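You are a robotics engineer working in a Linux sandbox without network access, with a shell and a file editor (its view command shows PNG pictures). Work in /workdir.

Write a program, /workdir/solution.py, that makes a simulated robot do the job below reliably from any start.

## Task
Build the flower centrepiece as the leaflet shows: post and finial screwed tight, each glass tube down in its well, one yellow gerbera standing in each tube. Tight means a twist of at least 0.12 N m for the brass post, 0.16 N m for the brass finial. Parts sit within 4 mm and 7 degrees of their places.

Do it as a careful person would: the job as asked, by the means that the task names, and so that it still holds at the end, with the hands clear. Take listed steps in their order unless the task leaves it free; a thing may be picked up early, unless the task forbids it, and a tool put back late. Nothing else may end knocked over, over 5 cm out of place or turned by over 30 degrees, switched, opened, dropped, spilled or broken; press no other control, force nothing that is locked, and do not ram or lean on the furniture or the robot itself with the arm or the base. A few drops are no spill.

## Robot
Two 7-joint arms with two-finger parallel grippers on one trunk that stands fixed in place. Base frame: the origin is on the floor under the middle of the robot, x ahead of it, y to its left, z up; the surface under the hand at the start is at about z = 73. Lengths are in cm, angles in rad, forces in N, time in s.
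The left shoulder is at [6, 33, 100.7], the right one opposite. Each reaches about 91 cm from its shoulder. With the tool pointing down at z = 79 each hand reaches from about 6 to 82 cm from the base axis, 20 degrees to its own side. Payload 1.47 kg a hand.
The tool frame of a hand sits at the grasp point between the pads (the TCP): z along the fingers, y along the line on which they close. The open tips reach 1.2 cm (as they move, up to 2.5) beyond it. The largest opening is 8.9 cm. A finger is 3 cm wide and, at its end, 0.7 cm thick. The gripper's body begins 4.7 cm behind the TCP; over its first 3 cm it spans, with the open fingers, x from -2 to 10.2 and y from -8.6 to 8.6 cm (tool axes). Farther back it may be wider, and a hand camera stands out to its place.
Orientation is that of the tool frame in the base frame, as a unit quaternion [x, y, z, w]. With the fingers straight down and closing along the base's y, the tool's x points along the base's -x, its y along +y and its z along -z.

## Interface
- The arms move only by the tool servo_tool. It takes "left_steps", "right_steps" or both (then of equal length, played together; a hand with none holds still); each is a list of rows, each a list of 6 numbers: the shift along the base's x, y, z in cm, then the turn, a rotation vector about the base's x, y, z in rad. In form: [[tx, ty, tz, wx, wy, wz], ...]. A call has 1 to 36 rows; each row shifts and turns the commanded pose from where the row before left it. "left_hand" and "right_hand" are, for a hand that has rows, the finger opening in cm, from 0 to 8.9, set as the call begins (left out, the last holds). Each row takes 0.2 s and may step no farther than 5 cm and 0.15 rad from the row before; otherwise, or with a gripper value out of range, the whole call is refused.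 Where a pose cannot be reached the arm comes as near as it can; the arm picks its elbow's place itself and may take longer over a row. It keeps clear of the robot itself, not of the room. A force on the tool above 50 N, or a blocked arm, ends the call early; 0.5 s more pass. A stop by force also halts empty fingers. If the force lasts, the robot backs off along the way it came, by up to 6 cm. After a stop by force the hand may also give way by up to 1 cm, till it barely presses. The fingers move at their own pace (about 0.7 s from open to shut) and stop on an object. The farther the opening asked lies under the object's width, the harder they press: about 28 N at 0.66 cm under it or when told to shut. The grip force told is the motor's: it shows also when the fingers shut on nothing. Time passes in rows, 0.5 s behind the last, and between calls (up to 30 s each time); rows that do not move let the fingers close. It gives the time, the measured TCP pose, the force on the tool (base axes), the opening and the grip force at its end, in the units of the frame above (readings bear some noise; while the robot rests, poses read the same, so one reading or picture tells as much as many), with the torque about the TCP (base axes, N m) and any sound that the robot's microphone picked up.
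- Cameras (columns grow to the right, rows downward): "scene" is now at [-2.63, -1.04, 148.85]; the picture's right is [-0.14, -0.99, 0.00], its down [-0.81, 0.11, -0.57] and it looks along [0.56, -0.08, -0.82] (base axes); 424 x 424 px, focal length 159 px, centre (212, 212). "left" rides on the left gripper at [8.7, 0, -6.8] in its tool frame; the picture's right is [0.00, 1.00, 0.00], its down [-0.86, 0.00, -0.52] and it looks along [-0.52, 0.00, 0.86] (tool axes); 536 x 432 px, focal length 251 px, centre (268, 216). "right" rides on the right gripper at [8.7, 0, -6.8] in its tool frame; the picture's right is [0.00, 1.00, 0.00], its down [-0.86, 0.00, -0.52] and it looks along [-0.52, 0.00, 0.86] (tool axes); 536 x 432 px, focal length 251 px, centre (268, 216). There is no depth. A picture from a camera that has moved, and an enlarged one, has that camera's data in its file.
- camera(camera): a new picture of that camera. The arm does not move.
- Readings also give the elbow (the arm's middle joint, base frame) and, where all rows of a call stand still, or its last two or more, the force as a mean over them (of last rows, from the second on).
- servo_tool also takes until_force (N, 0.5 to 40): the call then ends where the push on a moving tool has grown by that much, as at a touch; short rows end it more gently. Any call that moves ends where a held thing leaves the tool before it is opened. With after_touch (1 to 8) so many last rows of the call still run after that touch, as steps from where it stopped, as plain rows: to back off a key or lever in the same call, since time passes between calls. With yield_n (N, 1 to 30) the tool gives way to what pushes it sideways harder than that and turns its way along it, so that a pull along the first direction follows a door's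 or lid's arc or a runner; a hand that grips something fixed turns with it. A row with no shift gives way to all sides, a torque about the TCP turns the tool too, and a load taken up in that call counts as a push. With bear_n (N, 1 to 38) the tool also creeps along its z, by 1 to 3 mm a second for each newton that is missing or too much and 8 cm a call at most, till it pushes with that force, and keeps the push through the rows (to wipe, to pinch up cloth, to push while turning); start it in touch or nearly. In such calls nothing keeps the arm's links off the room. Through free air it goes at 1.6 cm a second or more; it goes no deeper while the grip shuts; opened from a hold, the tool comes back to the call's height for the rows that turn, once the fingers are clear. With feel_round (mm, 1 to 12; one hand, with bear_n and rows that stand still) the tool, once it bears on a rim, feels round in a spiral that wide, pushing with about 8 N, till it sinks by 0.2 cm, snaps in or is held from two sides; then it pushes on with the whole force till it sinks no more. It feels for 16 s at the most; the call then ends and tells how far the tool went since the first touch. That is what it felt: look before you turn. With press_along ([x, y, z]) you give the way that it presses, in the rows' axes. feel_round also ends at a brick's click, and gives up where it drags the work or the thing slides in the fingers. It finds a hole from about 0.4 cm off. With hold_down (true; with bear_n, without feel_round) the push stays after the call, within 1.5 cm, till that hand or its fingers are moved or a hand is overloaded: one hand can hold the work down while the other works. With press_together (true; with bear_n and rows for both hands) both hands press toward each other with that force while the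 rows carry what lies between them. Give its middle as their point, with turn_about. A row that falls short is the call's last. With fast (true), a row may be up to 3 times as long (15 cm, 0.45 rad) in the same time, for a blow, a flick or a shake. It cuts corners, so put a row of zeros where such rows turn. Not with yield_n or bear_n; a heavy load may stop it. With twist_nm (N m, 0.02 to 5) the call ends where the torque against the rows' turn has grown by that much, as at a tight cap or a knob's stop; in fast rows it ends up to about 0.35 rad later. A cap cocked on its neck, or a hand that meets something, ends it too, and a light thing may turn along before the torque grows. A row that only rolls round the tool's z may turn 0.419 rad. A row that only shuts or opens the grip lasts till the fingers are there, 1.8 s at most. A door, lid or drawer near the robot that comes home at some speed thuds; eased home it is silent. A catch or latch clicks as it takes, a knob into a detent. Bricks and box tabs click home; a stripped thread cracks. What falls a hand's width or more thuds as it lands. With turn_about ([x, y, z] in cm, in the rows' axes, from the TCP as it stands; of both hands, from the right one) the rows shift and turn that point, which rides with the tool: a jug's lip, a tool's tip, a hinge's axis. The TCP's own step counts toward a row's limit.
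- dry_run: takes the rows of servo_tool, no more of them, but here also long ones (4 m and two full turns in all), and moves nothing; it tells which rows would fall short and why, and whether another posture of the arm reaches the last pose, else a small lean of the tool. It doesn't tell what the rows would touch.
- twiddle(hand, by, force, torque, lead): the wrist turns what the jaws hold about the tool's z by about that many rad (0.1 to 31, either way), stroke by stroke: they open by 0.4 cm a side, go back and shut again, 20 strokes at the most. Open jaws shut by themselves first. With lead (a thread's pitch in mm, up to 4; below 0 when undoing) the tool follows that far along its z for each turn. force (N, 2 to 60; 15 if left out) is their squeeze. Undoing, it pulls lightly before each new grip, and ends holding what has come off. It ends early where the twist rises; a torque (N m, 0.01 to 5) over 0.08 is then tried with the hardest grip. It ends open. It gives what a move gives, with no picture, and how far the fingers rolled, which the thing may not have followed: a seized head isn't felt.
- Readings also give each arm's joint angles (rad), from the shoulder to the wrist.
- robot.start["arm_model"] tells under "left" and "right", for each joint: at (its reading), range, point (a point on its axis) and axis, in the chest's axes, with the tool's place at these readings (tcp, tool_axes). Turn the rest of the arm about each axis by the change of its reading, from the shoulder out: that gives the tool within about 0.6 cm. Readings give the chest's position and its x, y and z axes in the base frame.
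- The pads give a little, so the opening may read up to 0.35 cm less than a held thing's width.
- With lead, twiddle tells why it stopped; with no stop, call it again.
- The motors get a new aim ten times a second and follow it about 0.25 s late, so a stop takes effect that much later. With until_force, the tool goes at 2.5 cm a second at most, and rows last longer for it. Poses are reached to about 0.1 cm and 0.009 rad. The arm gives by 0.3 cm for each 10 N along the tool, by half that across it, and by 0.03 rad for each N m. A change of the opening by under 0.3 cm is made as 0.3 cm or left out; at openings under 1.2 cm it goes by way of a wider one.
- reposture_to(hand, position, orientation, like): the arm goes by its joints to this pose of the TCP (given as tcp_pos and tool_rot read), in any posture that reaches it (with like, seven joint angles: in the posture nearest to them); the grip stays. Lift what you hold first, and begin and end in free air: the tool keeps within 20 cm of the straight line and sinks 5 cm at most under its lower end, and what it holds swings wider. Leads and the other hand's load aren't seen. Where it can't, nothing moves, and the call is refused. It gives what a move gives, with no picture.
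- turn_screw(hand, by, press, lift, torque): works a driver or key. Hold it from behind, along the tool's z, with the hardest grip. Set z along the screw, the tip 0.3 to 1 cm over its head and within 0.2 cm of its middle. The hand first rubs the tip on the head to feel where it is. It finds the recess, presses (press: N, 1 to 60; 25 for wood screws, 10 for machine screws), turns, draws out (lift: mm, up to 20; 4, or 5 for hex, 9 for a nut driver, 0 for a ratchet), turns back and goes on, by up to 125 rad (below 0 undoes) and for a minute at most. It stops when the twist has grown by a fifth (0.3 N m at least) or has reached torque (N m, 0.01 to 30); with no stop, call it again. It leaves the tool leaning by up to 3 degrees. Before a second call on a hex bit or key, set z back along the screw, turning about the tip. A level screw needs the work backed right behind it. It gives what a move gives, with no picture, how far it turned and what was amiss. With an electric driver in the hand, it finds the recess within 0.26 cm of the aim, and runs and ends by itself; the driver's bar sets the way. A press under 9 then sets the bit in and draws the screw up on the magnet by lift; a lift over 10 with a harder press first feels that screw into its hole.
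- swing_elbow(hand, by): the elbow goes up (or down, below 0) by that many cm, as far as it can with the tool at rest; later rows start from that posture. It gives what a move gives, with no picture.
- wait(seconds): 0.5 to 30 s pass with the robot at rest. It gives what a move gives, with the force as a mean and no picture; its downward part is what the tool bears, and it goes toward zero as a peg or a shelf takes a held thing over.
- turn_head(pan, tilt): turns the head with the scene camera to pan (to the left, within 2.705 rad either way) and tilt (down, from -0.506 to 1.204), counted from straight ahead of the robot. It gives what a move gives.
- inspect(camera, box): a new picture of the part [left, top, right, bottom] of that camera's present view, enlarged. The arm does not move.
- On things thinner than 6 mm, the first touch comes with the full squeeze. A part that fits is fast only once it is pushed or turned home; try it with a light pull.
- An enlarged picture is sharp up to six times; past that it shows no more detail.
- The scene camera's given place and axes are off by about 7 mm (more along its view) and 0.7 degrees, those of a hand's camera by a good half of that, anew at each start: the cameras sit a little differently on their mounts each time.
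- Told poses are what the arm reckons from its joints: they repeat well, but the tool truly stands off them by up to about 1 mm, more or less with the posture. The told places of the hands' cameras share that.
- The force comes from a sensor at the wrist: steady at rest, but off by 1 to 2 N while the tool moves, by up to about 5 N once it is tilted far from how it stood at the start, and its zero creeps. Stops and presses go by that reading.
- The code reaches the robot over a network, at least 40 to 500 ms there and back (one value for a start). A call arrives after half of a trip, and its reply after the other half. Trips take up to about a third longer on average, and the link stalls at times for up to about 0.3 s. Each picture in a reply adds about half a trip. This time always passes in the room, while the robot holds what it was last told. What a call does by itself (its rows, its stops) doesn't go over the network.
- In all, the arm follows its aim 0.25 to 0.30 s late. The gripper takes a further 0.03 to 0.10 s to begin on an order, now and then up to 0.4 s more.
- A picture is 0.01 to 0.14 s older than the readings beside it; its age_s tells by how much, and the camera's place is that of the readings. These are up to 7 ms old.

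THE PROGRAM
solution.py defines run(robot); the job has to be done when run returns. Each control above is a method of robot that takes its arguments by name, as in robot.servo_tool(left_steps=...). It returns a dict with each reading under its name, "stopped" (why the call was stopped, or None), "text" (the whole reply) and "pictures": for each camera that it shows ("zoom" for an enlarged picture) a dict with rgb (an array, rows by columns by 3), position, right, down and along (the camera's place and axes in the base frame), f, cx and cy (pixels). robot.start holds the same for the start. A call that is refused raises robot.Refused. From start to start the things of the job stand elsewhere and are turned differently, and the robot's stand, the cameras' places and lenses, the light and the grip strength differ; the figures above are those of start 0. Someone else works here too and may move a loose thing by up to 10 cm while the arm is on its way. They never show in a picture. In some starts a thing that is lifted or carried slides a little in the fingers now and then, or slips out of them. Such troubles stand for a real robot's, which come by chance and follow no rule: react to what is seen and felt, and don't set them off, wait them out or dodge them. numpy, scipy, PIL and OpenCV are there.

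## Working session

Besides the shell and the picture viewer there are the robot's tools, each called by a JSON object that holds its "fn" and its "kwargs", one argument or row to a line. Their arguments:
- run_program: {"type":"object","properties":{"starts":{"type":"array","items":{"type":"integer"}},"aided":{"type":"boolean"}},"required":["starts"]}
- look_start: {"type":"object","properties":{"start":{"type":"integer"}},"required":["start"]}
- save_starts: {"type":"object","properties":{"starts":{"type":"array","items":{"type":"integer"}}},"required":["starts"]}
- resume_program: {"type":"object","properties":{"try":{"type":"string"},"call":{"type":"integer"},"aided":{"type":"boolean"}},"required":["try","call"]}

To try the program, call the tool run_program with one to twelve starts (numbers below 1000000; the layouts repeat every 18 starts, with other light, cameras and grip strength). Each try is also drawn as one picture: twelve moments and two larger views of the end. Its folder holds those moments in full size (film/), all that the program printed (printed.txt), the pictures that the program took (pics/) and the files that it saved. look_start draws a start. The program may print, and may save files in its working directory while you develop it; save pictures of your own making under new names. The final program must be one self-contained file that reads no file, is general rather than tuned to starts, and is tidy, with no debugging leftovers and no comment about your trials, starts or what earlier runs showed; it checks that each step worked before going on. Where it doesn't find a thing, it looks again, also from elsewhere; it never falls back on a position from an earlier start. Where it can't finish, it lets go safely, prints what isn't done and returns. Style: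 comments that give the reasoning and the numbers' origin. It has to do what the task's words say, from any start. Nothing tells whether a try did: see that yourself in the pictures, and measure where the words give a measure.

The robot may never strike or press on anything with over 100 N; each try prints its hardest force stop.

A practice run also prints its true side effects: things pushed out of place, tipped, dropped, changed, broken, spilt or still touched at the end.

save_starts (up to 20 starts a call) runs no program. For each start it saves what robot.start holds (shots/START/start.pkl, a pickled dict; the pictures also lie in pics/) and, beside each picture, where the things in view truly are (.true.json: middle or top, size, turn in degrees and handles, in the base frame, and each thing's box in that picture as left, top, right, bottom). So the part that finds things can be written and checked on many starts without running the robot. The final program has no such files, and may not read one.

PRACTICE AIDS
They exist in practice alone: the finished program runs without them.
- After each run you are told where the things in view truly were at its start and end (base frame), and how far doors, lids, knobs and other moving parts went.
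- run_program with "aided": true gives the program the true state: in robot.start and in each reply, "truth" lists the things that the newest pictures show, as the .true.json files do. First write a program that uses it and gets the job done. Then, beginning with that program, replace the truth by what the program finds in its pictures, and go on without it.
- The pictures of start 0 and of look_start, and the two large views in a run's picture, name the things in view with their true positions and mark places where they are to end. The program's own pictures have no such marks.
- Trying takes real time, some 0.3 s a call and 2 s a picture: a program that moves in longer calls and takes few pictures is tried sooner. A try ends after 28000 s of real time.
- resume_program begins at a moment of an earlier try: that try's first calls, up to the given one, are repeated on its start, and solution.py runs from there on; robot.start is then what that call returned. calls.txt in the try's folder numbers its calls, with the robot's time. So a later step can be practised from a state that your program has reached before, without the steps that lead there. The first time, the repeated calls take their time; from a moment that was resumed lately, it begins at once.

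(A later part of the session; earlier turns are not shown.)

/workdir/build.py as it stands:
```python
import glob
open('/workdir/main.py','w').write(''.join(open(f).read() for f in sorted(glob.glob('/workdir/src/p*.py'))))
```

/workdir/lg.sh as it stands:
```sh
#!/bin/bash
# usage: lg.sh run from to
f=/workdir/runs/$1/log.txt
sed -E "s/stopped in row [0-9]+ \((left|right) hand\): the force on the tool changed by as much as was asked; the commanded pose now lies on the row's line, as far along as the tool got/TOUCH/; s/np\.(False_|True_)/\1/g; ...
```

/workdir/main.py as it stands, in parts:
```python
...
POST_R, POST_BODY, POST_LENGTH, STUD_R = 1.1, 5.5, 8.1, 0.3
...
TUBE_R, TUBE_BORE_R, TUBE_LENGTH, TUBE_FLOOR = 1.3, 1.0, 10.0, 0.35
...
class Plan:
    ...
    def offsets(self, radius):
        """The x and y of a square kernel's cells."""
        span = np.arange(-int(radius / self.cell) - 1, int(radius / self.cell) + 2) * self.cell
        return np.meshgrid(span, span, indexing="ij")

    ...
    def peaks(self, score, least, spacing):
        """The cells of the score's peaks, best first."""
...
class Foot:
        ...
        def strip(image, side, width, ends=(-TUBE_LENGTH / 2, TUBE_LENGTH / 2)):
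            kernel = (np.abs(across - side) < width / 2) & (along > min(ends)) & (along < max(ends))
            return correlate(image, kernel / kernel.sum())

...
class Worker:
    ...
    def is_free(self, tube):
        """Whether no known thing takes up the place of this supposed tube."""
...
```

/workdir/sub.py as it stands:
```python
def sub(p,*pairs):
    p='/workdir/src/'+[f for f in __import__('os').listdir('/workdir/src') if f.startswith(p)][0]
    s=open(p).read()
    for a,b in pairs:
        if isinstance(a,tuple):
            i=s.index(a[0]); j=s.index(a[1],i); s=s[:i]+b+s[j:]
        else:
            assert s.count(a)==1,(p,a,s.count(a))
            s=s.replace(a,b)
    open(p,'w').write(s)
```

```bash
cd /workdir; python3 - <<'E'
import sys; sys.path.insert(0,'/workdir')
from sub import sub
sub('p5',("    x, y = plan.offsets(TUBE_LENGTH / 2 + 1.0)\n","    x, y = plan.offsets(TUBE_LENGTH)\n"),
("""        votes = (votes.min(0) + votes.mean(0)) / 2 * (votes.min(0) > 0.03) * strip(clear, 0.0, 2.0) ** 3
""","""        # The edges of the table and of the stand run on where a tube's would end.
        beyond = np.array([[strip(lengthwise, side, 0.6, (0.6 * end, end)) for side in (-1.15, 1.15)]
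                           for end in (-TUBE_LENGTH, TUBE_LENGTH)])
        beyond = (beyond.min(1) + beyond.mean(1)).max(0).clip(0)
        votes = (votes.min(0) + votes.mean(0) - beyond) / 2 * (votes.min(0) > 0.03) * strip(clear, 0.0, 2.0)
"""),("plan.peaks(score, 0.12, 4.0)]","plan.peaks(score, 0.1, 4.0)]"))
sub('p7',("self.table) if self.is_free(tube)][:missing + 2]","self.table) if self.is_free(tube)][:missing + 5]"))
sub('p6',("""        half = (POST_BODY if isinstance(thing, Post) else TUBE_LENGTH) / 2
""","""        half = (POST_BODY if isinstance(thing, Post) else TUBE_LENGTH) / 2
"""),("for shift in np.arange(-3.0, 4.0) * 1.25 if abs(shift) < half]","for shift in np.arange(-4.0, 5.0) * 1.24 if abs(shift) < half]"))
E
python3 build.py; cat > solution.py <<'E'
import sys; sys.path.insert(0,'/workdir')
import devrun
def hook(job,spy,note): job.surveyed=False
def run(robot): devrun.run(robot,hook=hook,resume=('067_start117',1238),attempts=3)
E
```

```text
(no output)
```

{"fn": "resume_program", "kwargs": {
  "try": "067_start117",
  "call": 1238,
  "aided": true
}}

```text
start 117: the program ran to its end; ended at 2780 s after 488 calls; force stops 0; side effects: none; picture: runs/071_start117/film.png
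truly, at the start (base frame, cm): marble foot middle [52.4, -12.6, 74.5], turned 94.0 degrees; five-ring tube holder middle [48.6, -51.9, 73.8], turned -136.0 degrees; glass flower tube middle [32.3, -34.8, 78.0], turned -95.0 degrees; glass flower tube middle [31.3, -28.3, 78.0], turned -19.0 degrees; glass flower tube middle [65.0, -19.2, 78.0], turned 127.0 degrees; glass flower tube middle [36.0, -4.2, 78.0], turned 47.0 degrees; glass flower tube middle [49.4, -32.3, 78.0], turned -3.0 degrees; yellow silk gerbera middle [39.1, 14.0, 75.9], turned -87.0 degrees; yellow silk gerbera middle [45.7, 18.6, 75.9], turned 93.0 degrees; yellow silk gerbera middle [49.8, 11.6, 75.9], turned -87.0 degrees; yellow silk gerbera middle [56.5, 16.3, 75.9], turned 93.0 degrees; yellow silk gerbera middle [60.6, 9.3, 75.9], turned -87.0 degrees; brass post middle [45.0, -38.3, 74.1], turned 167.0 degrees; brass finial middle [35.2, -18.9, 74.4], turned 159.0 degrees; wooden flower rest middle [50.5, 14.5, 74.6], turned -102.0 degrees; centrepiece leaflet middle [80.8, -6.9, 86.3], turned -94.0 degrees
truly, at the end (base frame, cm): marble foot middle [52.4, -12.6, 74.5], turned 94.0 degrees; five-ring tube holder middle [52.1, -13.0, 81.1], turned -122.0 degrees; glass flower tube middle [49.3, -17.7, 79.0], turned 61.0 degrees; glass flower tube middle [46.6, -11.1, 79.0], turned 24.0 degrees; glass flower tube middle [57.9, -10.3, 79.0], turned 127.0 degrees; glass flower tube middle [52.0, -6.6, 79.0], turned 47.0 degrees; glass flower tube middle [56.2, -17.1, 79.0], turned 116.0 degrees; yellow silk gerbera middle [49.0, -18.1, 82.6], turned -66.0 degrees; yellow silk gerbera middle [46.1, -11.4, 82.6], turned -32.0 degrees; yellow silk gerbera middle [56.2, -17.7, 82.6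], turned -19.0 degrees; yellow silk gerbera middle [52.2, -6.0, 82.6], turned -27.0 degrees; yellow silk gerbera middle [58.4, -10.0, 82.6], turned -35.0 degrees; brass post middle [52.4, -12.6, 78.9], turned 117.0 degrees; brass finial middle [52.4, -12.6, 83.3], turned 121.0 degrees; crank knob middle [37.5, 37.0, 74.7], turned -90.0 degrees; spinner crank middle [37.5, 46.9, 74.4], turned -90.0 degrees
The centrepiece is built.
calls 1724 pictures 87 time 2780 cpu 48
```

```bash
cd /workdir; W=150 ./lg.sh 071_start117 | grep -E "STEP|PRINT|confirm|ends|see tube|grip tube|gripped|lay open|Error" | head -70
```

```text
#1314 v21 confirm [36.61 39.98 74.3 ] False 0.21 
#1318 v22 confirm [ 26.4 -45.38 74.3 ] False 0.67 
#1330 v24 ends [ 28.4 -40.8 74.3] [0.4 0.92 0. ] [np.float32(0.16732216), np.float32(-0.13556862)] TRUE [28.5, -40.8, 74.3] yaw -24.0 tilt 90 z [72.4,
#1335 v25 confirm [ 82.46 -31.3 74.3 ] False 0.23 
#1340 v26 confirm [29.74 3.27 74.3 ] False 0.19 
#1345 v27 confirm [ 52.27 -33.15 74.3 ] False 0.69 
#1355 v29 ends [ 52.2 -28.2 74.3] [-0.02 1. 0. ] [np.float32(0.013807774), np.float32(0.41589403)] TRUE [52.1, -28.0, 75.0] yaw 6.0 tilt 84 z [72.7, 7
#1355 v29 STEP tube 4 
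#1360 v30 see tube [ 30.4 -36.21 74.3 ] [-0.37 -0.93 0. ] [0.4] TRUE [28.5, -40.8, 74.3] yaw -24.0 tilt 90 z [72.4, 76.1]
#1360 v30 grip tube [ 6.5 2.29 0. -35. 0. 4.6 0. ] 
#1365 v31 see tube [ 30.57 -36.1 74.3 ] [-0.41 -0.91 -0. ] [0.65] TRUE [28.5, -40.8, 74.3] yaw -24.0 tilt 90 z [72.4, 76.1]
#1372 v31 gripped 2.52 [ 0.02 -0.01 -0.04] [-0.8 0.5 -0.5] 
#1382 v32 see tube [ 47.89 -44.39 72.92] [-0. 0. 1.] [1. 0.81] TRUE [47.9, -44.4, 78.0] yaw 46.0 tilt 0 z [73.0, 83.0]
#1382 v32 grip tube [7.6 2.45 0. 0. 0. 4.6 0. ] 
#1386 v33 see tube [ 47.89 -44.38 72.99] [-0. 0. 1.] [0.92 1. ] TRUE [47.9, -44.4, 78.0] yaw 46.0 tilt 0 z [73.0, 83.0]
#1390 v33 gripped 2.52 [-0. 0.01 -0.02] [-0.9 0.5 -0.3] 
#1402 v35 STEP tube 5 
#1406 v36 see tube [ 52.13 -32.89 74.3 ] [-0.06 1. 0. ] [0.67] TRUE [52.1, -28.0, 75.0] yaw 6.0 tilt 84 z [72.7, 77.3]
#1412 v36 lay open right [(([ 52., -40., 74.]), 101), (([ 56., -41., 74.]), 101), (([ 47., -41., 74.]), 99), (([ 43., -41., 74.]), 98), (([ 61., -41.,
#1416 v37 see tube [ 52.11 -32.89 74.3 ] [-0.05 1. 0. ] [0.62] TRUE [52.1, -28.0, 75.0] yaw 6.0 tilt 84 z [72.7, 77.3]
#1416 v37 grip tube [ -0.46 1.79 180. 15. 0. 4.6 0. ] 
#1421 v38 see tube [ 52.12 -32.93 74.3 ] [-0.03 1. 0. ] [0.54] TRUE [52.1, -28.0, 75.0] yaw 6.0 tilt 84 z [72.7, 77.3]
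#1428 v38 gripped 2.61 [-0.03 0.03 0.02] [-2.1 0.4 -0.1] 
#1439 v39 see tube [ 52.35 -44.81 74.3 ] [-0.18 0.98 0. ] [0.56] TRUE [51.5, -39.9, 74.3] yaw 11.0 tilt 90 z [72.5, 76.1]
#1439 v39 grip tube [ 6.5 2.29 180. 35. 0. 4.6 0. ] 
#1444 v40 see tube [ 52.4 -44.81 74.3 ] [-0.19 0.98 0. ] [0.79] TRUE [51.5, -39.9, 74.3] yaw 11.0 tilt 90 z [72.5, 76.1]
#1451 v40 gripped 2.55 [-0.02 0.05 0.05] [-1. 0.7 0.2] 
#1461 v41 see tube [ 47.98 -41.63 72.97] [0. 0. 1.] [1. 0.83] TRUE [48.0, -41.6, 78.0] yaw 128.0 tilt 0 z [73.0, 83.0]
#1461 v41 grip tube [7.6 2.45 0. 0. 0. 4.6 0. ] 
#1465 v42 see tube [ 47.98 -41.63 73.01] [0. 0. 1.] [0.92 1. ] TRUE [48.0, -41.6, 78.0] yaw 128.0 tilt 0 z [73.0, 83.0]
#1469 v42 gripped 2.55 [ 0.05 -0.02 0.02] [-1.1 0.1 0.2] 
#1483 v44 STEP flower 1 
#1500 v47 gripped 0.6 [0.03 0.09 0.01] [ 0.4 -0.6 -0.1] 
#1527 v52 STEP flower 2 
#1545 v55 gripped 0.6 [ 0.01 -0.01 -0.05] [ 0.1 -0.6 -0.1] 
#1571 v60 STEP flower 3 
#1587 v63 gripped 0.6 [ 0.02 0.02 -0.03] [ 0.4 -0.3 -0.5] 
#1631 v70 STEP flower 4 
#1647 v73 gripped 0.6 [-0.03 0.03 -0.05] [ 0.4 -0.6 -0.3] 
#1675 v78 STEP flower 5 
#1690 v81 gripped 0.6 [-0.02 -0.06 0.02] [ 0.8 -0.5 -0.4] 
#1716 v86 STEP last look 
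#1724 v87 PRINT The centrepiece is built. 
```

```bash
cd /workdir; cat > solution.py <<'E'
import sys; sys.path.insert(0,'/workdir')
import devrun
def hook(job,spy,note):
    job.surveyed=False; td=job.to_do
    job.to_do=lambda: [s for s in td() if 'holder' in s[0]]
def run(robot): devrun.run(robot,hook=hook,resume=('067_start115',364),attempts=3)
E
```

```text
(no output)
```

{"fn": "resume_program", "kwargs": {
  "try": "067_start115",
  "call": 364,
  "aided": true
}}

```text
start 115: the program ran to its end; ended at 777 s after 123 calls; force stops 0; side effects: none; picture: runs/072_start115/film.png
truly, at the start (base frame, cm): marble foot middle [55.7, -22.4, 74.5], turned 7.0 degrees; five-ring tube holder middle [68.9, -53.8, 73.8], turned -3.0 degrees; glass flower tube middle [38.9, -19.8, 78.0], turned -11.0 degrees; glass flower tube middle [42.3, -54.7, 78.0], turned -106.0 degrees; glass flower tube middle [57.7, -43.1, 78.5], turned -75.0 degrees; glass flower tube middle [40.2, -30.5, 78.0], turned 16.0 degrees; glass flower tube middle [69.3, -30.0, 78.0], turned 41.0 degrees; yellow silk gerbera middle [46.8, 1.8, 75.9], turned -81.0 degrees; yellow silk gerbera middle [53.0, 7.0, 75.9], turned 99.0 degrees; yellow silk gerbera middle [57.7, 0.4, 75.9], turned -81.0 degrees; yellow silk gerbera middle [63.9, 5.7, 75.9], turned 99.0 degrees; yellow silk gerbera middle [68.6, -0.9, 75.9], turned -81.0 degrees; brass post middle [52.8, -54.0, 74.1], turned -165.0 degrees; brass finial middle [35.9, -43.2, 74.4], turned -30.0 degrees; wooden flower rest middle [58.1, 3.4, 74.6], turned -97.0 degrees; wooden tube stand middle [54.7, -40.7, 73.8], turned -95.0 degrees
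truly, at the end (base frame, cm): marble foot middle [55.6, -22.4, 74.5], turned 7.0 degrees; five-ring tube holder middle [56.1, -22.4, 81.1], turned 7.0 degrees; glass flower tube middle [38.9, -19.8, 78.0], turned -11.0 degrees; glass flower tube middle [42.3, -54.7, 78.0], turned -106.0 degrees; glass flower tube middle [57.7, -43.1, 78.5], turned -75.0 degrees; glass flower tube middle [40.2, -30.5, 78.0], turned 16.0 degrees; glass flower tube middle [69.3, -30.0, 78.0], turned 41.0 degrees; yellow silk gerbera middle [46.8, 1.8, 75.9], turned -81.0 degrees; yellow silk gerbera middle [53.0, 7.0, 75.9], turned 99.0 degrees; yellow silk gerbera middle [57.7, 0.4, 75.9], turned -81.0 degrees; yellow silk gerbera middle [63.9, 5.7, 75.9], turned 99.0 degrees; yellow silk gerbera middle [68.6, -0.9, 75.9], turned -81.0 degrees; brass post middle [55.6, -22.4, 78.9], turned -143.0 degrees; brass finial middle [35.9, -43.2, 74.4], turned -30.0 degrees; brake button middle [41.5, 46.0, 74.2], turned -90.0 degrees; spinner crank middle [42.5, 36.9, 74.4], turned -90.0 degrees
The centrepiece is built.
calls 485 pictures 29 time 777 cpu 30
```

```bash
cd /workdir; W=170 ./lg.sh 072_start115 | grep -v "survey" | head -30; cat final.py
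```

```text
#426 v18 holder [ 63.8 -42.65 74.68] [-0.05 -0.25 0.97] 0.47 [0.94 0.95 0.81 0.54 0.94] 
#429 v19 confirm [ 69.26 -30.05 72.97] True 0.99 
#432 v20 confirm [ 40.15 -30.6 72.95] True 0.86 
#435 v21 confirm [ 42.32 -54.71 72.94] True 0.89 
#438 v22 confirm [ 38.85 -19.86 72.96] True 0.89 
#441 v23 confirm [ 57.7 -43.09 73.47] True 0.84 
#441 v23 STEP holder on the post 
#444 v24 see holder [ 63.82 -42.61 74.75] [-0.05 -0.25 0.97] 6.405042041907313 [0.88 0.94 0.79 0.83 0.9 ] TRUE [64.3, -42.8, 75.5] yaw 6.0 tilt 15 z [72.3, 78.7]
#444 v24 grip holder [1.05 2.45 0. 0. 0. 5. 0. ] 
#448 v25 see holder [ 63.84 -42.61 74.69] [-0.05 -0.25 0.97] 6.445783942175148 [0.86 0.94 0.66 0. 0.88] TRUE [64.3, -42.8, 75.5] yaw 6.0 tilt 15 z [72.3, 78.7]
#453 v25 gripped 2.93 [0.01 0.07 0.08] [ 0.3 0.4 -0.4] 
#457 v26 foot [ 55.62 -22.43 73. ] 6.7 None [0.96 0.52 0.12 0.73 0.92 0.79] TRUE [55.6, -22.4, 74.5] yaw 7.0 tilt 0 z [73.0, 76.1]
#461 v26 seat True [-0.02 -0. 0.05] [ 0. 0.6 -1.4] est [ 55.6 -22.44 80.35] TRUE [56.1, -22.4, 81.2] yaw 1.0 tilt 0 z [80.3, 82.0]
#466 v27 foot [ 55.58 -22.47 73. ] 7.0 -6.453768680416458 [0.85 0.69 0.5 0.1 0.54 0.6 0.88 0.73 0.73 0.79 0.9 ] TRUE [55.6, -22.4, 74.5] yaw 7.0 tilt 0 z [73.0, 76.1]
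#469 v28 foot [ 55.6 -22.42 73. ] 6.7 -6.092470591290074 [0.92 0.52 0.42 0.42 0.77 0.83 0.69 0.85 0.81 0.76 0.9 ] TRUE [55.6, -22.4, 74.5] yaw 7.0 tilt 0 z [73.0, 76.1]
#479 v29 foot [ 55.57 -22.46 73. ] 6.8 0.30672849208144903 [0.88 0.58 0.58 0.08 0.44 0.67 0.85 0.69 0.69 0.77 0.73] TRUE [55.6, -22.4, 74.5] yaw 7.0 tilt 0 z [73.0, 76.1]
#485 v29 PRINT The centrepiece is built. 
END fin r28.6 z74.4 y-37 t0; pos r0.0 z78.9 y-150 t0; hol r0.5 z81.1 y0 t0; tub r16.9 z78.0 y-18 t0; tub r34.9 z78.0 y-113 t0; tub r20.8 z78.5 y-82 t0; tub r17.4 z78.0 y9
"""Write the self-contained solution.py from the sources, without the development notes."""
import re,ast,os
os.system('python3 /workdir/build.py')
s=open('/workdir/main.py').read()
s=s.replace('def note(*words):\n    pass\n\n\n','')
s=''.join(l for l in s.splitlines(True) if not l.strip().startswith('note('))
s=s.replace('        self.force = np.array(reply[self.side + "_force"])\n','')
assert 'note(' not in s
tree=ast.parse(s)
for f in ast.walk(tree):
    if isinstance(f,ast.FunctionDef):
        st={n.id for n in ast.walk(f) if isinstance(n,ast.Name) and isinstance(n.ctx,ast.Store)}|{a.arg for a in f.args.args}
        ld={n.id for n in ast.walk(f) if isinstance(n,ast.Name) and isinstance(n.ctx,ast.Load)}
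        if st-ld-{'_','self'}: print('unused in',f.name,st-ld-{'_','self'})
names=[n.name for n in ast.walk(tree) if isinstance(n,(ast.FunctionDef,ast.ClassDef))]+[n.id for t in tree.body if isinstance(t,ast.Assign) for n in ast.walk(t) if isinstance(n,ast.Name) and isinstance(n.ctx,ast.Store)]
print('unused names',[n for n in set(names) if len(re.findall(r'\b'+n+r'\b',s))<2 and n!='run'])
print('lines',s.count('\n'),'over 120:',sum(len(l)>120 for l in s.splitlines()))
open('/workdir/solution.py','w').write(s)
import symtable,builtins
top=symtable.symtable(s,'solution.py','exec'); G={x.get_name() for x in top.get_symbols() if x.is_assigned() or x.is_imported() or x.is_namespace()}
def walk(t):
    for x in t.get_symbols():
        if x.is_global() and x.is_referenced() and x.get_name() not in G and not hasattr(builtins,x.get_name()): print('UNDEFINED',x.get_name(),'in',t.get_name())
    for c in t.get_children(): walk(c)
walk(top)
attrs={n.attr for n in ast.walk(tree) if isinstance(n,ast.Attribute) and isinstance(n.value,ast.Name) and n.value.id in('self','scene','arm','foot','load') and isinstance(n.ctx,ast.Load)}
defined={n.attr for n in ast.walk(tree) if isinstance(n,ast.Attribute) and isinstance(n.ctx,ast.Store)}|{n.name for n in ast.walk(tree) if isinstance(n,ast.FunctionDef)}|{n.id for n in ast.walk(tree) if isinstance(n,ast.Name) and isinstance(n.ctx,ast.Store)}
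print('undefined attrs',attrs-defined)
loaded={n.attr for n in ast.walk(tree) if isinstance(n,ast.Attribute) and isinstance(n.ctx,ast.Load)}
print('attrs never read',{n.attr for n in ast.walk(tree) if isinstance(n,ast.Attribute) and isinstance(n.ctx,ast.Store)}-loaded)
print('triple blank',len(re.findall(r'\n\n\n\n',s)),'trailing',len(re.findall(r' \n',s)))
```

```bash
cd /workdir; cp -r src src_bak3; python3 final.py; awk 'length>120' solution.py
```

```text
unused in __init__ {'count'}
unused names []
lines 2388 over 120: 1
undefined attrs set()
attrs never read set()
triple blank 0 trailing 0
        """Where a stem's end belongs: plumb under the middle of its tube's rim.  From elsewhere it rolls round the rim."""
```

```bash
cd /workdir; python3 - <<'E'
import sys; sys.path.insert(0,'/workdir')
from sub import sub
sub('p4',("plumb under the middle of its tube's rim.  From elsewhere it rolls round the rim.","plumb under the middle of the rim, or else the stem rolls round that."))
E
python3 final.py; cp solution.py final_v2.py
```

```text
unused in __init__ {'count'}
unused names []
lines 2388 over 120: 0
undefined attrs set()
attrs never read set()
triple blank 0 trailing 0
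```

{"fn": "run_program", "kwargs": {
  "starts": [118,119,120,121,122,123,124,125,126,127,128,129]
}}

```text
start 118: the program ran to its end; ended at 1670 s after 799 calls; force stops 0; side effects: none; picture: runs/073_start118/film.png
truly, at the start (base frame, cm): marble foot middle [47.5, -19.1, 74.5], turned -8.0 degrees; five-ring tube holder middle [56.1, -56.9, 73.8], turned -76.0 degrees; glass flower tube middle [60.8, -25.2, 78.0], turned 72.0 degrees; glass flower tube middle [45.5, -39.0, 78.0], turned -131.0 degrees; glass flower tube middle [64.9, -19.4, 78.0], turned 166.0 degrees; glass flower tube middle [32.4, -53.2, 78.0], turned 170.0 degrees; glass flower tube middle [36.1, -24.8, 74.3], turned 179.0 degrees; yellow silk gerbera middle [43.7, 3.9, 75.9], turned -63.0 degrees; yellow silk gerbera middle [47.8, 10.8, 75.9], turned 117.0 degrees; yellow silk gerbera middle [54.4, 6.1, 75.9], turned -63.0 degrees; yellow silk gerbera middle [58.6, 13.0, 75.9], turned 117.0 degrees; yellow silk gerbera middle [65.2, 8.3, 75.9], turned -63.0 degrees; brass post middle [37.9, -43.8, 74.1], turned 106.0 degrees; brass finial middle [32.4, -46.3, 74.4], turned -172.0 degrees; wooden flower rest middle [53.8, 9.0, 74.6], turned -78.0 degrees; spacer tube middle [23.0, -90.0, 75.7], turned -180.0 degrees
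truly, at the end (base frame, cm): marble foot middle [47.6, -19.2, 74.5], turned -8.0 degrees; five-ring tube holder middle [47.7, -19.7, 81.1], turned -81.0 degrees; glass flower tube middle [50.3, -13.8, 79.0], turned 102.0 degrees; glass flower tube middle [42.3, -22.0, 79.0], turned -133.0 degrees; glass flower tube middle [43.3, -14.9, 79.0], turned 166.0 degrees; glass flower tube middle [48.5, -25.1, 79.0], turned 170.0 degrees; glass flower tube middle [53.5, -20.0, 79.0], turned -132.0 degrees; yellow silk gerbera middle [48.4, -25.6, 82.6], turned -14.0 degrees; yellow silk gerbera middle [50.6, -13.4, 82.6], turned -44.0 degrees; yellow silk gerbera middle [53.9, -19.5, 82.6], turned -47.0 degrees; yellow silk gerbera middle [43.3, -14.4, 82.6], turned -35.0 degrees; yellow silk gerbera middle [41.9, -22.5, 82.6], turned -49.0 degrees; brass finial middle [47.6, -19.2, 83.3], turned -150.0 degrees; crank knob middle [37.5, 32.0, 74.7], turned -90.0 degrees; spinner crank middle [37.5, 41.9, 74.4], turned -90.0 degrees; brake button middle [36.5, 51.0, 74.2], turned -90.0 degrees
The centrepiece is built.

start 119: the program ran to its end; ended at 1282 s after 748 calls; force stops 0; side effects: none; picture: runs/073_start119/film.png
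truly, at the start (base frame, cm): marble foot middle [58.5, -13.7, 74.5], turned 2.0 degrees; five-ring tube holder middle [76.5, -49.7, 73.8], turned -120.0 degrees; glass flower tube middle [76.4, -6.1, 78.0], turned 24.0 degrees; glass flower tube middle [63.7, -34.4, 78.0], turned -64.0 degrees; glass flower tube middle [44.0, -7.9, 78.0], turned -145.0 degrees; glass flower tube middle [58.1, -34.9, 78.0], turned 120.0 degrees; glass flower tube middle [70.6, -17.2, 78.0], turned 20.0 degrees; yellow silk gerbera middle [49.1, 10.8, 75.9], turned -80.0 degrees; yellow silk gerbera middle [55.2, 16.2, 75.9], turned 100.0 degrees; yellow silk gerbera middle [60.1, 9.8, 75.9], turned -80.0 degrees; yellow silk gerbera middle [66.1, 15.1, 75.9], turned 100.0 degrees; yellow silk gerbera middle [71.0, 8.7, 75.9], turned -80.0 degrees; brass post middle [46.1, -36.5, 74.1], turned -68.0 degrees; brass finial middle [42.8, -45.4, 74.4], turned -36.0 degrees; wooden flower rest middle [60.4, 12.7, 74.6], turned -96.0 degrees; wooden tube stand middle [59.0, -27.8, 73.8], turned -90.0 degrees
truly, at the end (base frame, cm): marble foot middle [58.5, -13.8, 74.5], turned 2.0 degrees; five-ring tube holder middle [58.1, -14.1, 81.1], turned -142.0 degrees; glass flower tube middle [53.5, -10.4, 79.0], turned 24.0 degrees; glass flower tube middle [60.6, -19.4, 79.0], turned -93.0 degrees; glass flower tube middle [60.2, -8.0, 79.0], turned -115.0 degrees; glass flower tube middle [53.9, -17.4, 79.0], turned 121.0 degrees; glass flower tube middle [64.6, -13.5, 79.0], turned 19.0 degrees; yellow silk gerbera middle [53.7, -18.0, 82.6], turned -39.0 degrees; yellow silk gerbera middle [53.0, -10.7, 82.6], turned -36.0 degrees; yellow silk gerbera middle [60.4, -19.9, 82.6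], turned -31.0 degrees; yellow silk gerbera middle [60.4, -7.4, 82.6], turned -30.0 degrees; yellow silk gerbera middle [65.1, -13.3, 82.6], turned -62.0 degrees; brass post middle [58.5, -13.8, 78.9], turned 179.0 degrees; brass finial middle [58.5, -13.8, 83.3], turned -70.0 degrees; crank knob middle [47.5, 37.0, 74.7], turned -90.0 degrees; spinner crank middle [47.5, 46.9, 74.4], turned -90.0 degrees
The centrepiece is built.

start 120: the program ran to its end; ended at 1216 s after 702 calls; force stops 0; side effects: none; picture: runs/073_start120/film.png
truly, at the start (base frame, cm): marble foot middle [61.6, -17.4, 74.5], turned -94.0 degrees; five-ring tube holder middle [66.9, -48.9, 73.8], turned -118.0 degrees; glass flower tube middle [40.9, -11.0, 78.0], turned -55.0 degrees; glass flower tube middle [48.4, -19.2, 78.0], turned -168.0 degrees; glass flower tube middle [41.7, -21.2, 78.0], turned -75.0 degrees; glass flower tube middle [45.5, -48.7, 78.0], turned -44.0 degrees; glass flower tube middle [40.6, -15.9, 78.0], turned -60.0 degrees; yellow silk gerbera middle [42.2, 1.3, 75.9], turned -63.0 degrees; yellow silk gerbera middle [46.4, 8.3, 75.9], turned 117.0 degrees; yellow silk gerbera middle [53.0, 3.6, 75.9], turned -63.0 degrees; yellow silk gerbera middle [57.2, 10.5, 75.9], turned 117.0 degrees; yellow silk gerbera middle [63.8, 5.8, 75.9], turned -63.0 degrees; brass post middle [44.4, -41.0, 74.1], turned -159.0 degrees; brass finial middle [33.2, -33.4, 74.4], turned -36.0 degrees; wooden flower rest middle [52.4, 6.5, 74.6], turned -78.0 degrees; wooden tube stand middle [54.0, -32.8, 73.8], turned -90.0 degrees
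truly, at the end (base frame, cm): marble foot middle [61.6, -17.5, 74.5], turned -95.0 degrees; five-ring tube holder middle [61.7, -18.0, 81.1], turned -94.0 degrees; glass flower tube middle [61.2, -23.4, 79.0], turned -55.0 degrees; glass flower tube middle [65.6, -12.8, 79.0], turned -151.0 degrees; glass flower tube middle [58.5, -12.3, 79.0], turned -40.0 degrees; glass flower tube middle [67.2, -19.7, 79.0], turned -44.0 degrees; glass flower tube middle [55.8, -18.8, 79.0], turned -119.0 degrees; yellow silk gerbera middle [65.9, -12.4, 82.6], turned -40.0 degrees; yellow silk gerbera middle [58.5, -11.7, 82.6], turned -35.0 degrees; yellow silk gerbera middle [67.8, -19.7, 82.6], turned -60.0 degrees; yellow silk gerbera middle [55.3, -19.0, 82.6], turned -40.0 degrees; yellow silk gerbera middle [60.8, -23.9, 82.6], turned -64.0 degrees; brass finial middle [61.6, -17.5, 83.3], turned -70.0 degrees; crank knob middle [42.5, 32.0, 74.7], turned -90.0 degrees; spinner crank middle [42.5, 41.9, 74.4], turned -90.0 degrees; brake button middle [41.5, 51.0, 74.2], turned -90.0 degrees
The centrepiece is built.

start 121: the program ran to its end; ended at 1242 s after 752 calls; force stops 0; side effects: none; picture: runs/073_start121/film.png
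truly, at the start (base frame, cm): marble foot middle [45.5, -19.5, 74.5], turned 3.0 degrees; five-ring tube holder middle [51.5, -45.7, 73.8], turned -1.0 degrees; glass flower tube middle [32.1, -16.8, 78.0], turned 76.0 degrees; glass flower tube middle [29.3, -7.3, 78.0], turned 18.0 degrees; glass flower tube middle [29.3, -38.7, 78.0], turned 167.0 degrees; glass flower tube middle [38.4, -39.0, 78.0], turned -143.0 degrees; glass flower tube middle [63.5, -22.8, 78.0], turned 104.0 degrees; yellow silk gerbera middle [36.8, 6.7, 75.9], turned -70.0 degrees; yellow silk gerbera middle [41.8, 13.0, 75.9], turned 110.0 degrees; yellow silk gerbera middle [47.8, 7.5, 75.9], turned -70.0 degrees; yellow silk gerbera middle [52.8, 13.8, 75.9], turned 110.0 degrees; yellow silk gerbera middle [58.7, 8.3, 75.9], turned -70.0 degrees; brass post middle [38.4, -44.7, 74.1], turned 2.0 degrees; brass finial middle [29.3, -45.1, 74.4], turned -38.0 degrees; wooden tube stand middle [44.0, -32.8, 73.8], turned -90.0 degrees; wooden flower rest middle [47.5, 10.5, 74.6], turned -86.0 degrees
truly, at the end (base frame, cm): marble foot middle [45.3, -19.5, 74.5], turned 3.0 degrees; five-ring tube holder middle [45.9, -19.5, 81.1], turned 3.0 degrees; glass flower tube middle [51.3, -19.2, 79.0], turned 76.0 degrees; glass flower tube middle [40.4, -16.2, 79.0], turned 16.0 degrees; glass flower tube middle [47.4, -25.1, 79.0], turned 137.0 degrees; glass flower tube middle [40.7, -23.3, 79.0], turned -142.0 degrees; glass flower tube middle [46.9, -13.8, 79.0], turned 133.0 degrees; yellow silk gerbera middle [51.8, -18.8, 82.6], turned -35.0 degrees; yellow silk gerbera middle [47.0, -13.2, 82.6], turned -41.0 degrees; yellow silk gerbera middle [47.5, -25.6, 82.6], turned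 -28.0 degrees; yellow silk gerbera middle [39.8, -16.4, 82.6], turned -40.0 degrees; yellow silk gerbera middle [40.3, -23.7, 82.6], turned -35.0 degrees; brass finial middle [45.3, -19.5, 83.3], turned -14.0 degrees; crank knob middle [32.5, 32.0, 74.7], turned -90.0 degrees; spinner crank middle [32.5, 41.9, 74.4], turned -90.0 degrees; spinner lid middle [50.5, 37.2, 74.9], turned -90.0 degrees
The centrepiece is built.

start 122: the program ran to its end; ended at 1484 s after 793 calls; force stops 0; side effects: none; picture: runs/073_start122/film.png
truly, at the start (base frame, cm): marble foot middle [51.2, -7.3, 74.5], turned 11.0 degrees; five-ring tube holder middle [65.4, -46.5, 73.8], turned -177.0 degrees; glass flower tube middle [49.4, -39.4, 78.0], turned 89.0 degrees; glass flower tube middle [58.7, -31.9, 78.0], turned -163.0 degrees; glass flower tube middle [41.6, -41.9, 78.0], turned 22.0 degrees; glass flower tube middle [70.1, -13.7, 78.0], turned 180.0 degrees; glass flower tube middle [72.5, -8.4, 78.0], turned -9.0 degrees; yellow silk gerbera middle [45.4, 13.6, 75.9], turned -63.0 degrees; yellow silk gerbera middle [49.6, 20.5, 75.9], turned 117.0 degrees; yellow silk gerbera middle [56.2, 15.8, 75.9], turned -63.0 degrees; yellow silk gerbera middle [60.4, 22.7, 75.9], turned 117.0 degrees; yellow silk gerbera middle [67.0, 18.0, 75.9], turned -63.0 degrees; brass post middle [36.4, -32.0, 74.1], turned 162.0 degrees; brass finial middle [44.2, -32.9, 74.4], turned -163.0 degrees; wooden flower rest middle [55.6, 18.7, 74.6], turned -79.0 degrees; wooden tube stand middle [54.0, -22.8, 73.8], turned -90.0 degrees
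truly, at the end (base frame, cm): marble foot middle [51.2, -7.3, 74.5], turned 10.0 degrees; five-ring tube holder middle [50.8, -7.0, 81.1], turned 154.0 degrees; glass flower tube middle [47.1, -11.6, 79.0], turned 88.0 degrees; glass flower tube middle [45.8, -4.7, 79.0], turned -148.0 degrees; glass flower tube middle [54.0, -12.5, 79.0], turned 4.0 degrees; glass flower tube middle [57.1, -6.2, 79.0], turned 150.0 degrees; glass flower tube middle [52.1, -1.3, 79.0], turned -24.0 degrees; yellow silk gerbera middle [54.0, -13.1, 82.6], turned -20.0 degrees; yellow silk gerbera middle [52.0, -0.8, 82.6], turned -46.0 degrees; yellow silk gerbera middle [57.6, -6.0, 82.6], turned -61.0 degrees; yellow silk gerbera middle [45.6, -4.2, 82.5], turned -24.0 degrees; yellow silk gerbera middle [46.7, -12.1, 82.6], turned -50.0 degrees; brass post middle [51.2, -7.3, 78.9], turned -123.0 degrees; brass finial middle [51.2, -7.3, 83.3], turned 93.0 degrees; crank knob middle [42.5, 42.0, 74.7], turned -90.0 degrees; spinner crank middle [42.5, 51.9, 74.4], turned -90.0 degrees
The centrepiece is built.

start 123: the program ran to its end; ended at 1240 s after 740 calls; force stops 0; side effects: none; picture: runs/073_start123/film.png
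truly, at the start (base frame, cm): marble foot middle [43.1, -21.2, 74.5], turned 1.0 degrees; five-ring tube holder middle [52.9, -60.4, 73.8], turned 175.0 degrees; glass flower tube middle [59.0, -23.1, 78.0], turned -60.0 degrees; glass flower tube middle [32.2, -54.1, 78.0], turned -66.0 degrees; glass flower tube middle [67.2, -30.0, 78.0], turned -135.0 degrees; glass flower tube middle [61.7, -10.6, 78.0], turned 92.0 degrees; glass flower tube middle [68.6, -42.3, 78.0], turned 114.0 degrees; yellow silk gerbera middle [36.7, -1.0, 75.9], turned -57.0 degrees; yellow silk gerbera middle [40.2, 6.3, 75.9], turned 123.0 degrees; yellow silk gerbera middle [47.2, 2.2, 75.9], turned -57.0 degrees; yellow silk gerbera middle [50.7, 9.6, 75.9], turned 123.0 degrees; yellow silk gerbera middle [57.7, 5.5, 75.9], turned -57.0 degrees; brass post middle [56.8, -44.5, 74.1], turned 180.0 degrees; brass finial middle [40.0, -59.2, 74.4], turned -82.0 degrees; wooden flower rest middle [46.3, 5.1, 74.6], turned -73.0 degrees; wooden tube stand middle [49.0, -37.8, 73.8], turned -90.0 degrees
truly, at the end (base frame, cm): marble foot middle [43.1, -21.2, 74.5], turned 1.0 degrees; five-ring tube holder middle [42.7, -20.9, 81.1], turned 144.0 degrees; glass flower tube middle [49.1, -21.2, 79.0], turned -60.0 degrees; glass flower tube middle [45.0, -26.9, 79.0], turned -96.0 degrees; glass flower tube middle [38.2, -17.7, 79.0], turned -135.0 degrees; glass flower tube middle [44.9, -15.5, 79.0], turned 121.0 degrees; glass flower tube middle [38.3, -24.8, 79.0], turned 114.0 degrees; yellow silk gerbera middle [45.0, -27.5, 82.6], turned -19.0 degrees; yellow silk gerbera middle [45.1, -14.9, 82.6], turned -40.0 degrees; yellow silk gerbera middle [49.6, -20.9, 82.6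], turned -45.0 degrees; yellow silk gerbera middle [37.7, -17.9, 82.6], turned -40.0 degrees; yellow silk gerbera middle [37.9, -25.1, 82.6], turned -40.0 degrees; brass finial middle [43.1, -21.2, 83.3], turned -116.0 degrees; brake button middle [36.5, 46.0, 74.2], turned -90.0 degrees; spinner crank middle [37.5, 36.9, 74.4], turned -90.0 degrees; crank knob middle [37.5, 27.0, 74.7], turned -90.0 degrees
The centrepiece is built.

start 124: the program ran to its end; ended at 1351 s after 710 calls; force stops 0; side effects: none; picture: runs/073_start124/film.png
truly, at the start (base frame, cm): marble foot middle [52.0, -13.7, 74.5], turned -9.0 degrees; five-ring tube holder middle [59.6, -41.3, 73.8], turned -7.0 degrees; glass flower tube middle [34.5, -2.9, 78.0], turned 128.0 degrees; glass flower tube middle [67.2, -7.1, 78.0], turned -9.0 degrees; glass flower tube middle [36.6, -41.8, 78.0], turned -24.0 degrees; glass flower tube middle [66.5, -17.5, 78.0], turned 24.0 degrees; glass flower tube middle [66.0, -26.9, 78.0], turned 38.0 degrees; yellow silk gerbera middle [43.2, 10.1, 75.9], turned -74.0 degrees; yellow silk gerbera middle [48.7, 16.1, 75.9], turned 106.0 degrees; yellow silk gerbera middle [54.2, 10.1, 75.9], turned -74.0 degrees; yellow silk gerbera middle [59.7, 16.1, 75.9], turned 106.0 degrees; yellow silk gerbera middle [65.2, 10.1, 75.9], turned -74.0 degrees; brass post middle [43.7, -46.8, 74.1], turned -37.0 degrees; brass finial middle [33.8, -13.5, 74.4], turned 47.0 degrees; wooden flower rest middle [54.2, 13.1, 74.6], turned -90.0 degrees; wooden tube stand middle [49.0, -27.8, 73.8], turned -90.0 degrees
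truly, at the end (base frame, cm): marble foot middle [52.0, -13.7, 74.5], turned -9.0 degrees; five-ring tube holder middle [52.5, -13.8, 81.1], turned -9.0 degrees; glass flower tube middle [52.8, -19.7, 79.0], turned 128.0 degrees; glass flower tube middle [47.7, -9.5, 79.0], turned -10.0 degrees; glass flower tube middle [57.9, -14.7, 79.0], turned -24.0 degrees; glass flower tube middle [54.7, -8.5, 79.0], turned 39.0 degrees; glass flower tube middle [46.6, -16.4, 79.0], turned 38.0 degrees; yellow silk gerbera middle [58.5, -14.6, 82.6], turned -61.0 degrees; yellow silk gerbera middle [54.9, -7.9, 82.6], turned -35.0 degrees; yellow silk gerbera middle [52.7, -20.2, 82.6], turned -40.0 degrees; yellow silk gerbera middle [47.8, -8.9, 82.6], turned -35.0 degrees; yellow silk gerbera middle [46.3, -16.8, 82.6], turned -25.0 degrees; brass post middle [52.0, -13.7, 78.9], turned 19.0 degrees; brass finial middle [52.0, -13.7, 83.3], turned 11.0 degrees; crank knob middle [37.5, 37.0, 74.7], turned -90.0 degrees; spinner crank middle [37.5, 46.9, 74.4], turned -90.0 degrees
The centrepiece is built.

start 125: the program ran to its end; ended at 1249 s after 698 calls; force stops 0; side effects: none; picture: runs/073_start125/film.png
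truly, at the start (base frame, cm): marble foot middle [60.1, -14.0, 74.5], turned 10.0 degrees; five-ring tube holder middle [60.0, -44.4, 73.8], turned 133.0 degrees; glass flower tube middle [45.6, -14.8, 78.0], turned 134.0 degrees; glass flower tube middle [44.1, -7.7, 78.0], turned 134.0 degrees; glass flower tube middle [42.8, -38.1, 78.0], turned 67.0 degrees; glass flower tube middle [74.0, -5.6, 78.0], turned 86.0 degrees; glass flower tube middle [74.2, -37.7, 78.0], turned 137.0 degrees; yellow silk gerbera middle [43.9, 9.9, 75.9], turned -72.0 degrees; yellow silk gerbera middle [49.1, 16.1, 75.9], turned 108.0 degrees; yellow silk gerbera middle [54.9, 10.4, 75.9], turned -72.0 degrees; yellow silk gerbera middle [60.1, 16.6, 75.9], turned 108.0 degrees; yellow silk gerbera middle [65.9, 11.0, 75.9], turned -72.0 degrees; brass post middle [41.1, -20.2, 74.1], turned -170.0 degrees; brass finial middle [40.4, -30.2, 74.4], turned 134.0 degrees; wooden tube stand middle [59.0, -27.8, 73.8], turned -90.0 degrees; wooden flower rest middle [54.7, 13.4, 74.6], turned -87.0 degrees
truly, at the end (base frame, cm): marble foot middle [60.1, -14.0, 74.5], turned 9.0 degrees; five-ring tube holder middle [59.7, -13.8, 81.1], turned 154.0 degrees; glass flower tube middle [66.1, -13.1, 79.0], turned 134.0 degrees; glass flower tube middle [54.8, -11.4, 79.0], turned 134.0 degrees; glass flower tube middle [62.9, -19.4, 79.0], turned 53.0 degrees; glass flower tube middle [61.1, -8.1, 79.0], turned 71.0 degrees; glass flower tube middle [56.0, -18.3, 79.0], turned 137.0 degrees; yellow silk gerbera middle [55.6, -18.7, 82.6], turned -40.0 degrees; yellow silk gerbera middle [54.3, -11.8, 82.6], turned -35.0 degrees; yellow silk gerbera middle [62.9, -20.0, 82.6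], turned -25.0 degrees; yellow silk gerbera middle [61.2, -7.5, 82.6], turned -30.0 degrees; yellow silk gerbera middle [66.6, -13.2, 82.6], turned -54.0 degrees; brass finial middle [60.1, -14.0, 83.3], turned 112.0 degrees; crank knob middle [47.5, 37.0, 74.7], turned -90.0 degrees; spinner crank middle [47.5, 46.9, 74.4], turned -90.0 degrees; brake button middle [46.5, 56.0, 74.2], turned -90.0 degrees
The centrepiece is built.

start 126: the program ran to its end; ended at 1289 s after 770 calls; force stops 0; side effects: none; picture: runs/073_start126/film.png
truly, at the start (base frame, cm): marble foot middle [49.5, -6.4, 74.5], turned 6.0 degrees; five-ring tube holder middle [61.9, -39.1, 73.8], turned -151.0 degrees; glass flower tube middle [42.0, -30.4, 78.0], turned -15.0 degrees; glass flower tube middle [36.4, -14.8, 78.0], turned -39.0 degrees; glass flower tube middle [33.1, -2.3, 78.0], turned 4.0 degrees; glass flower tube middle [33.2, -28.6, 78.0], turned -178.0 degrees; glass flower tube middle [62.5, -8.7, 78.0], turned 22.0 degrees; yellow silk gerbera middle [42.8, 19.8, 75.9], turned -86.0 degrees; yellow silk gerbera middle [49.4, 24.5, 75.9], turned 94.0 degrees; yellow silk gerbera middle [53.6, 17.5, 75.9], turned -86.0 degrees; yellow silk gerbera middle [60.1, 22.3, 75.9], turned 94.0 degrees; yellow silk gerbera middle [64.3, 15.3, 75.9], turned -86.0 degrees; brass post middle [41.1, -38.1, 74.1], turned -136.0 degrees; brass finial middle [32.7, -39.3, 74.4], turned 166.0 degrees; wooden tube stand middle [49.0, -22.8, 73.8], turned -90.0 degrees; wooden flower rest middle [54.2, 20.5, 74.6], turned -102.0 degrees
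truly, at the end (base frame, cm): marble foot middle [49.6, -6.4, 74.5], turned 6.0 degrees; five-ring tube holder middle [49.1, -6.7, 81.1], turned -138.0 degrees; glass flower tube middle [45.1, -10.4, 79.0], turned -15.0 degrees; glass flower tube middle [50.8, -0.5, 79.0], turned -39.0 degrees; glass flower tube middle [44.3, -3.4, 79.0], turned 5.0 degrees; glass flower tube middle [52.0, -11.9, 79.0], turned 152.0 degrees; glass flower tube middle [55.5, -5.7, 79.0], turned 21.0 degrees; yellow silk gerbera middle [44.7, -10.8, 82.6], turned -35.0 degrees; yellow silk gerbera middle [44.3, -2.8, 82.6], turned -20.0 degrees; yellow silk gerbera middle [52.1, -12.5, 82.6], turned -25.0 degrees; yellow silk gerbera middle [50.8, 0.1, 82.6], turned -20.0 degrees; yellow silk gerbera middle [56.1, -5.5, 82.6], turned -70.0 degrees; brass post middle [49.6, -6.4, 78.9], turned -21.0 degrees; brass finial middle [49.6, -6.4, 83.3], turned 131.0 degrees; crank knob middle [37.5, 42.0, 74.7], turned -90.0 degrees; spinner crank middle [37.5, 51.9, 74.4], turned -90.0 degrees
Setback: the fingers did not close on the holder.
The centrepiece is built.

start 127: the program ran to its end; ended at 1596 s after 768 calls; force stops 0; side effects: none; picture: runs/073_start127/film.png
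truly, at the start (base frame, cm): marble foot middle [46.1, -7.5, 74.5], turned -19.0 degrees; five-ring tube holder middle [57.1, -43.8, 73.8], turned -171.0 degrees; glass flower tube middle [68.0, -23.3, 74.3], turned -80.0 degrees; glass flower tube middle [32.8, 7.7, 78.0], turned -150.0 degrees; glass flower tube middle [59.7, -9.1, 78.0], turned 179.0 degrees; glass flower tube middle [35.2, -34.2, 78.0], turned -126.0 degrees; glass flower tube middle [68.4, -10.6, 78.0], turned -103.0 degrees; yellow silk gerbera middle [45.5, 14.0, 75.9], turned -69.0 degrees; yellow silk gerbera middle [50.4, 20.4, 75.9], turned 111.0 degrees; yellow silk gerbera middle [56.5, 15.1, 75.9], turned -69.0 degrees; yellow silk gerbera middle [61.4, 21.5, 75.9], turned 111.0 degrees; yellow silk gerbera middle [67.4, 16.1, 75.9], turned -69.0 degrees; brass post middle [34.7, -39.0, 74.1], turned 175.0 degrees; brass finial middle [44.9, -34.4, 74.4], turned 103.0 degrees; wooden tube stand middle [48.2, -24.1, 73.8], turned -86.0 degrees; wooden flower rest middle [56.2, 18.0, 74.6], turned -84.0 degrees
truly, at the end (base frame, cm): marble foot middle [46.1, -7.4, 74.5], turned -19.0 degrees; five-ring tube holder middle [45.5, -7.5, 81.1], turned -163.0 degrees; glass flower tube middle [51.8, -9.3, 79.0], turned 165.0 degrees; glass flower tube middle [42.6, -2.4, 79.0], turned -165.0 degrees; glass flower tube middle [49.7, -2.6, 79.0], turned -167.0 degrees; glass flower tube middle [46.0, -13.3, 79.0], turned -126.0 degrees; glass flower tube middle [40.3, -9.1, 79.0], turned -105.0 degrees; yellow silk gerbera middle [52.4, -9.2, 82.6], turned -61.0 degrees; yellow silk gerbera middle [39.8, -9.4, 82.6], turned -35.0 degrees; yellow silk gerbera middle [45.8, -13.9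, 82.6], turned -35.0 degrees; yellow silk gerbera middle [42.5, -1.8, 82.6], turned -29.0 degrees; yellow silk gerbera middle [50.2, -2.2, 82.6], turned -76.0 degrees; brass post middle [46.1, -7.4, 78.9], turned -33.0 degrees; brass finial middle [46.1, -7.4, 83.3], turned 65.0 degrees; crank knob middle [37.5, 42.0, 74.7], turned -90.0 degrees; spinner crank middle [37.5, 51.9, 74.4], turned -90.0 degrees
The centrepiece is built.

start 128: the program ran to its end; ended at 1442 s after 767 calls; force stops 0; side effects: none; picture: runs/073_start128/film.png
truly, at the start (base frame, cm): marble foot middle [59.4, -22.2, 74.5], turned -2.0 degrees; five-ring tube holder middle [63.7, -51.6, 73.8], turned 2.0 degrees; glass flower tube middle [45.2, -21.0, 78.0], turned -86.0 degrees; glass flower tube middle [51.5, -50.4, 78.0], turned -110.0 degrees; glass flower tube middle [72.2, -39.7, 78.0], turned -71.0 degrees; glass flower tube middle [44.6, -54.2, 78.0], turned -44.0 degrees; glass flower tube middle [51.1, -56.4, 78.0], turned 137.0 degrees; yellow silk gerbera middle [44.4, -1.7, 75.9], turned -60.0 degrees; yellow silk gerbera middle [48.2, 5.4, 75.9], turned 120.0 degrees; yellow silk gerbera middle [55.1, 1.0, 75.9], turned -60.0 degrees; yellow silk gerbera middle [58.9, 8.2, 75.9], turned 120.0 degrees; yellow silk gerbera middle [65.7, 3.8, 75.9], turned -60.0 degrees; brass post middle [34.1, -37.1, 74.1], turned 137.0 degrees; brass finial middle [49.9, -44.3, 74.4], turned 60.0 degrees; wooden tube stand middle [54.0, -37.8, 73.8], turned -90.0 degrees; wooden flower rest middle [54.3, 3.9, 74.6], turned -75.0 degrees
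truly, at the end (base frame, cm): marble foot middle [59.4, -22.4, 74.5], turned -3.0 degrees; five-ring tube holder middle [60.0, -22.4, 81.1], turned -3.0 degrees; glass flower tube middle [61.5, -16.7, 79.0], turned -56.0 degrees; glass flower tube middle [54.5, -25.6, 79.0], turned -65.0 degrees; glass flower tube middle [54.7, -18.6, 79.0], turned -71.0 degrees; glass flower tube middle [65.4, -22.6, 79.0], turned -44.0 degrees; glass flower tube middle [61.1, -28.2, 79.0], turned 107.0 degrees; yellow silk gerbera middle [66.0, -22.4, 82.6], turned -40.0 degrees; yellow silk gerbera middle [61.7, -16.1, 82.6], turned -38.0 degrees; yellow silk gerbera middle [61.2, -28.7, 82.6], turned -4.0 degrees; yellow silk gerbera middle [54.2, -18.8, 82.6], turned -40.0 degrees; yellow silk gerbera middle [54.1, -26.0, 82.6], turned -57.0 degrees; brass finial middle [59.4, -22.4, 83.3], turned -50.0 degrees; brake button middle [41.5, 46.0, 74.2], turned -90.0 degrees; spinner crank middle [42.5, 36.9, 74.4], turned -90.0 degrees; crank knob middle [42.5, 27.0, 74.7], turned -90.0 degrees
The centrepiece is built.

start 129: the program ran to its end; ended at 1220 s after 687 calls; force stops 0; side effects: none; picture: runs/073_start129/film.png
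truly, at the start (base frame, cm): marble foot middle [50.3, -12.3, 74.5], turned 1.0 degrees; five-ring tube holder middle [58.5, -41.3, 73.8], turned 111.0 degrees; glass flower tube middle [33.6, -18.9, 78.0], turned 64.0 degrees; glass flower tube middle [64.0, -20.4, 78.0], turned 2.0 degrees; glass flower tube middle [32.8, -11.6, 78.0], turned 35.0 degrees; glass flower tube middle [43.4, -48.0, 78.0], turned 150.0 degrees; glass flower tube middle [66.5, -13.7, 78.0], turned 97.0 degrees; yellow silk gerbera middle [35.6, 10.6, 75.9], turned -80.0 degrees; yellow silk gerbera middle [41.6, 16.0, 75.9], turned 100.0 degrees; yellow silk gerbera middle [46.5, 9.6, 75.9], turned -80.0 degrees; yellow silk gerbera middle [52.5, 15.0, 75.9], turned 100.0 degrees; yellow silk gerbera middle [57.5, 8.6, 75.9], turned -80.0 degrees; brass post middle [37.7, -3.9, 74.1], turned -50.0 degrees; brass finial middle [38.6, -35.0, 74.4], turned 39.0 degrees; wooden flower rest middle [46.8, 12.5, 74.6], turned -95.0 degrees; wooden tube stand middle [49.0, -27.8, 73.8], turned -90.0 degrees
truly, at the end (base frame, cm): marble foot middle [50.3, -12.4, 74.5], turned 1.0 degrees; five-ring tube holder middle [49.9, -12.1, 81.1], turned 145.0 degrees; glass flower tube middle [45.4, -16.0, 79.0], turned 64.0 degrees; glass flower tube middle [56.4, -12.4, 79.0], turned 2.0 degrees; glass flower tube middle [45.3, -9.0, 79.0], turned 35.0 degrees; glass flower tube middle [52.3, -18.1, 79.0], turned 120.0 degrees; glass flower tube middle [52.1, -6.8, 79.0], turned 127.0 degrees; yellow silk gerbera middle [45.0, -16.4, 82.6], turned -36.0 degrees; yellow silk gerbera middle [45.3, -8.4, 82.6], turned -33.0 degrees; yellow silk gerbera middle [56.7, -12.8, 82.6], turned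 -72.0 degrees; yellow silk gerbera middle [52.3, -6.2, 82.6], turned -30.0 degrees; yellow silk gerbera middle [52.2, -18.7, 82.6], turned -15.0 degrees; brass post middle [50.3, -12.4, 78.9], turned -6.0 degrees; brass finial middle [50.3, -12.4, 83.3], turned -13.0 degrees; crank knob middle [37.5, 37.0, 74.7], turned -90.0 degrees; spinner crank middle [37.5, 46.9, 74.4], turned -90.0 degrees
The centrepiece is built.
```

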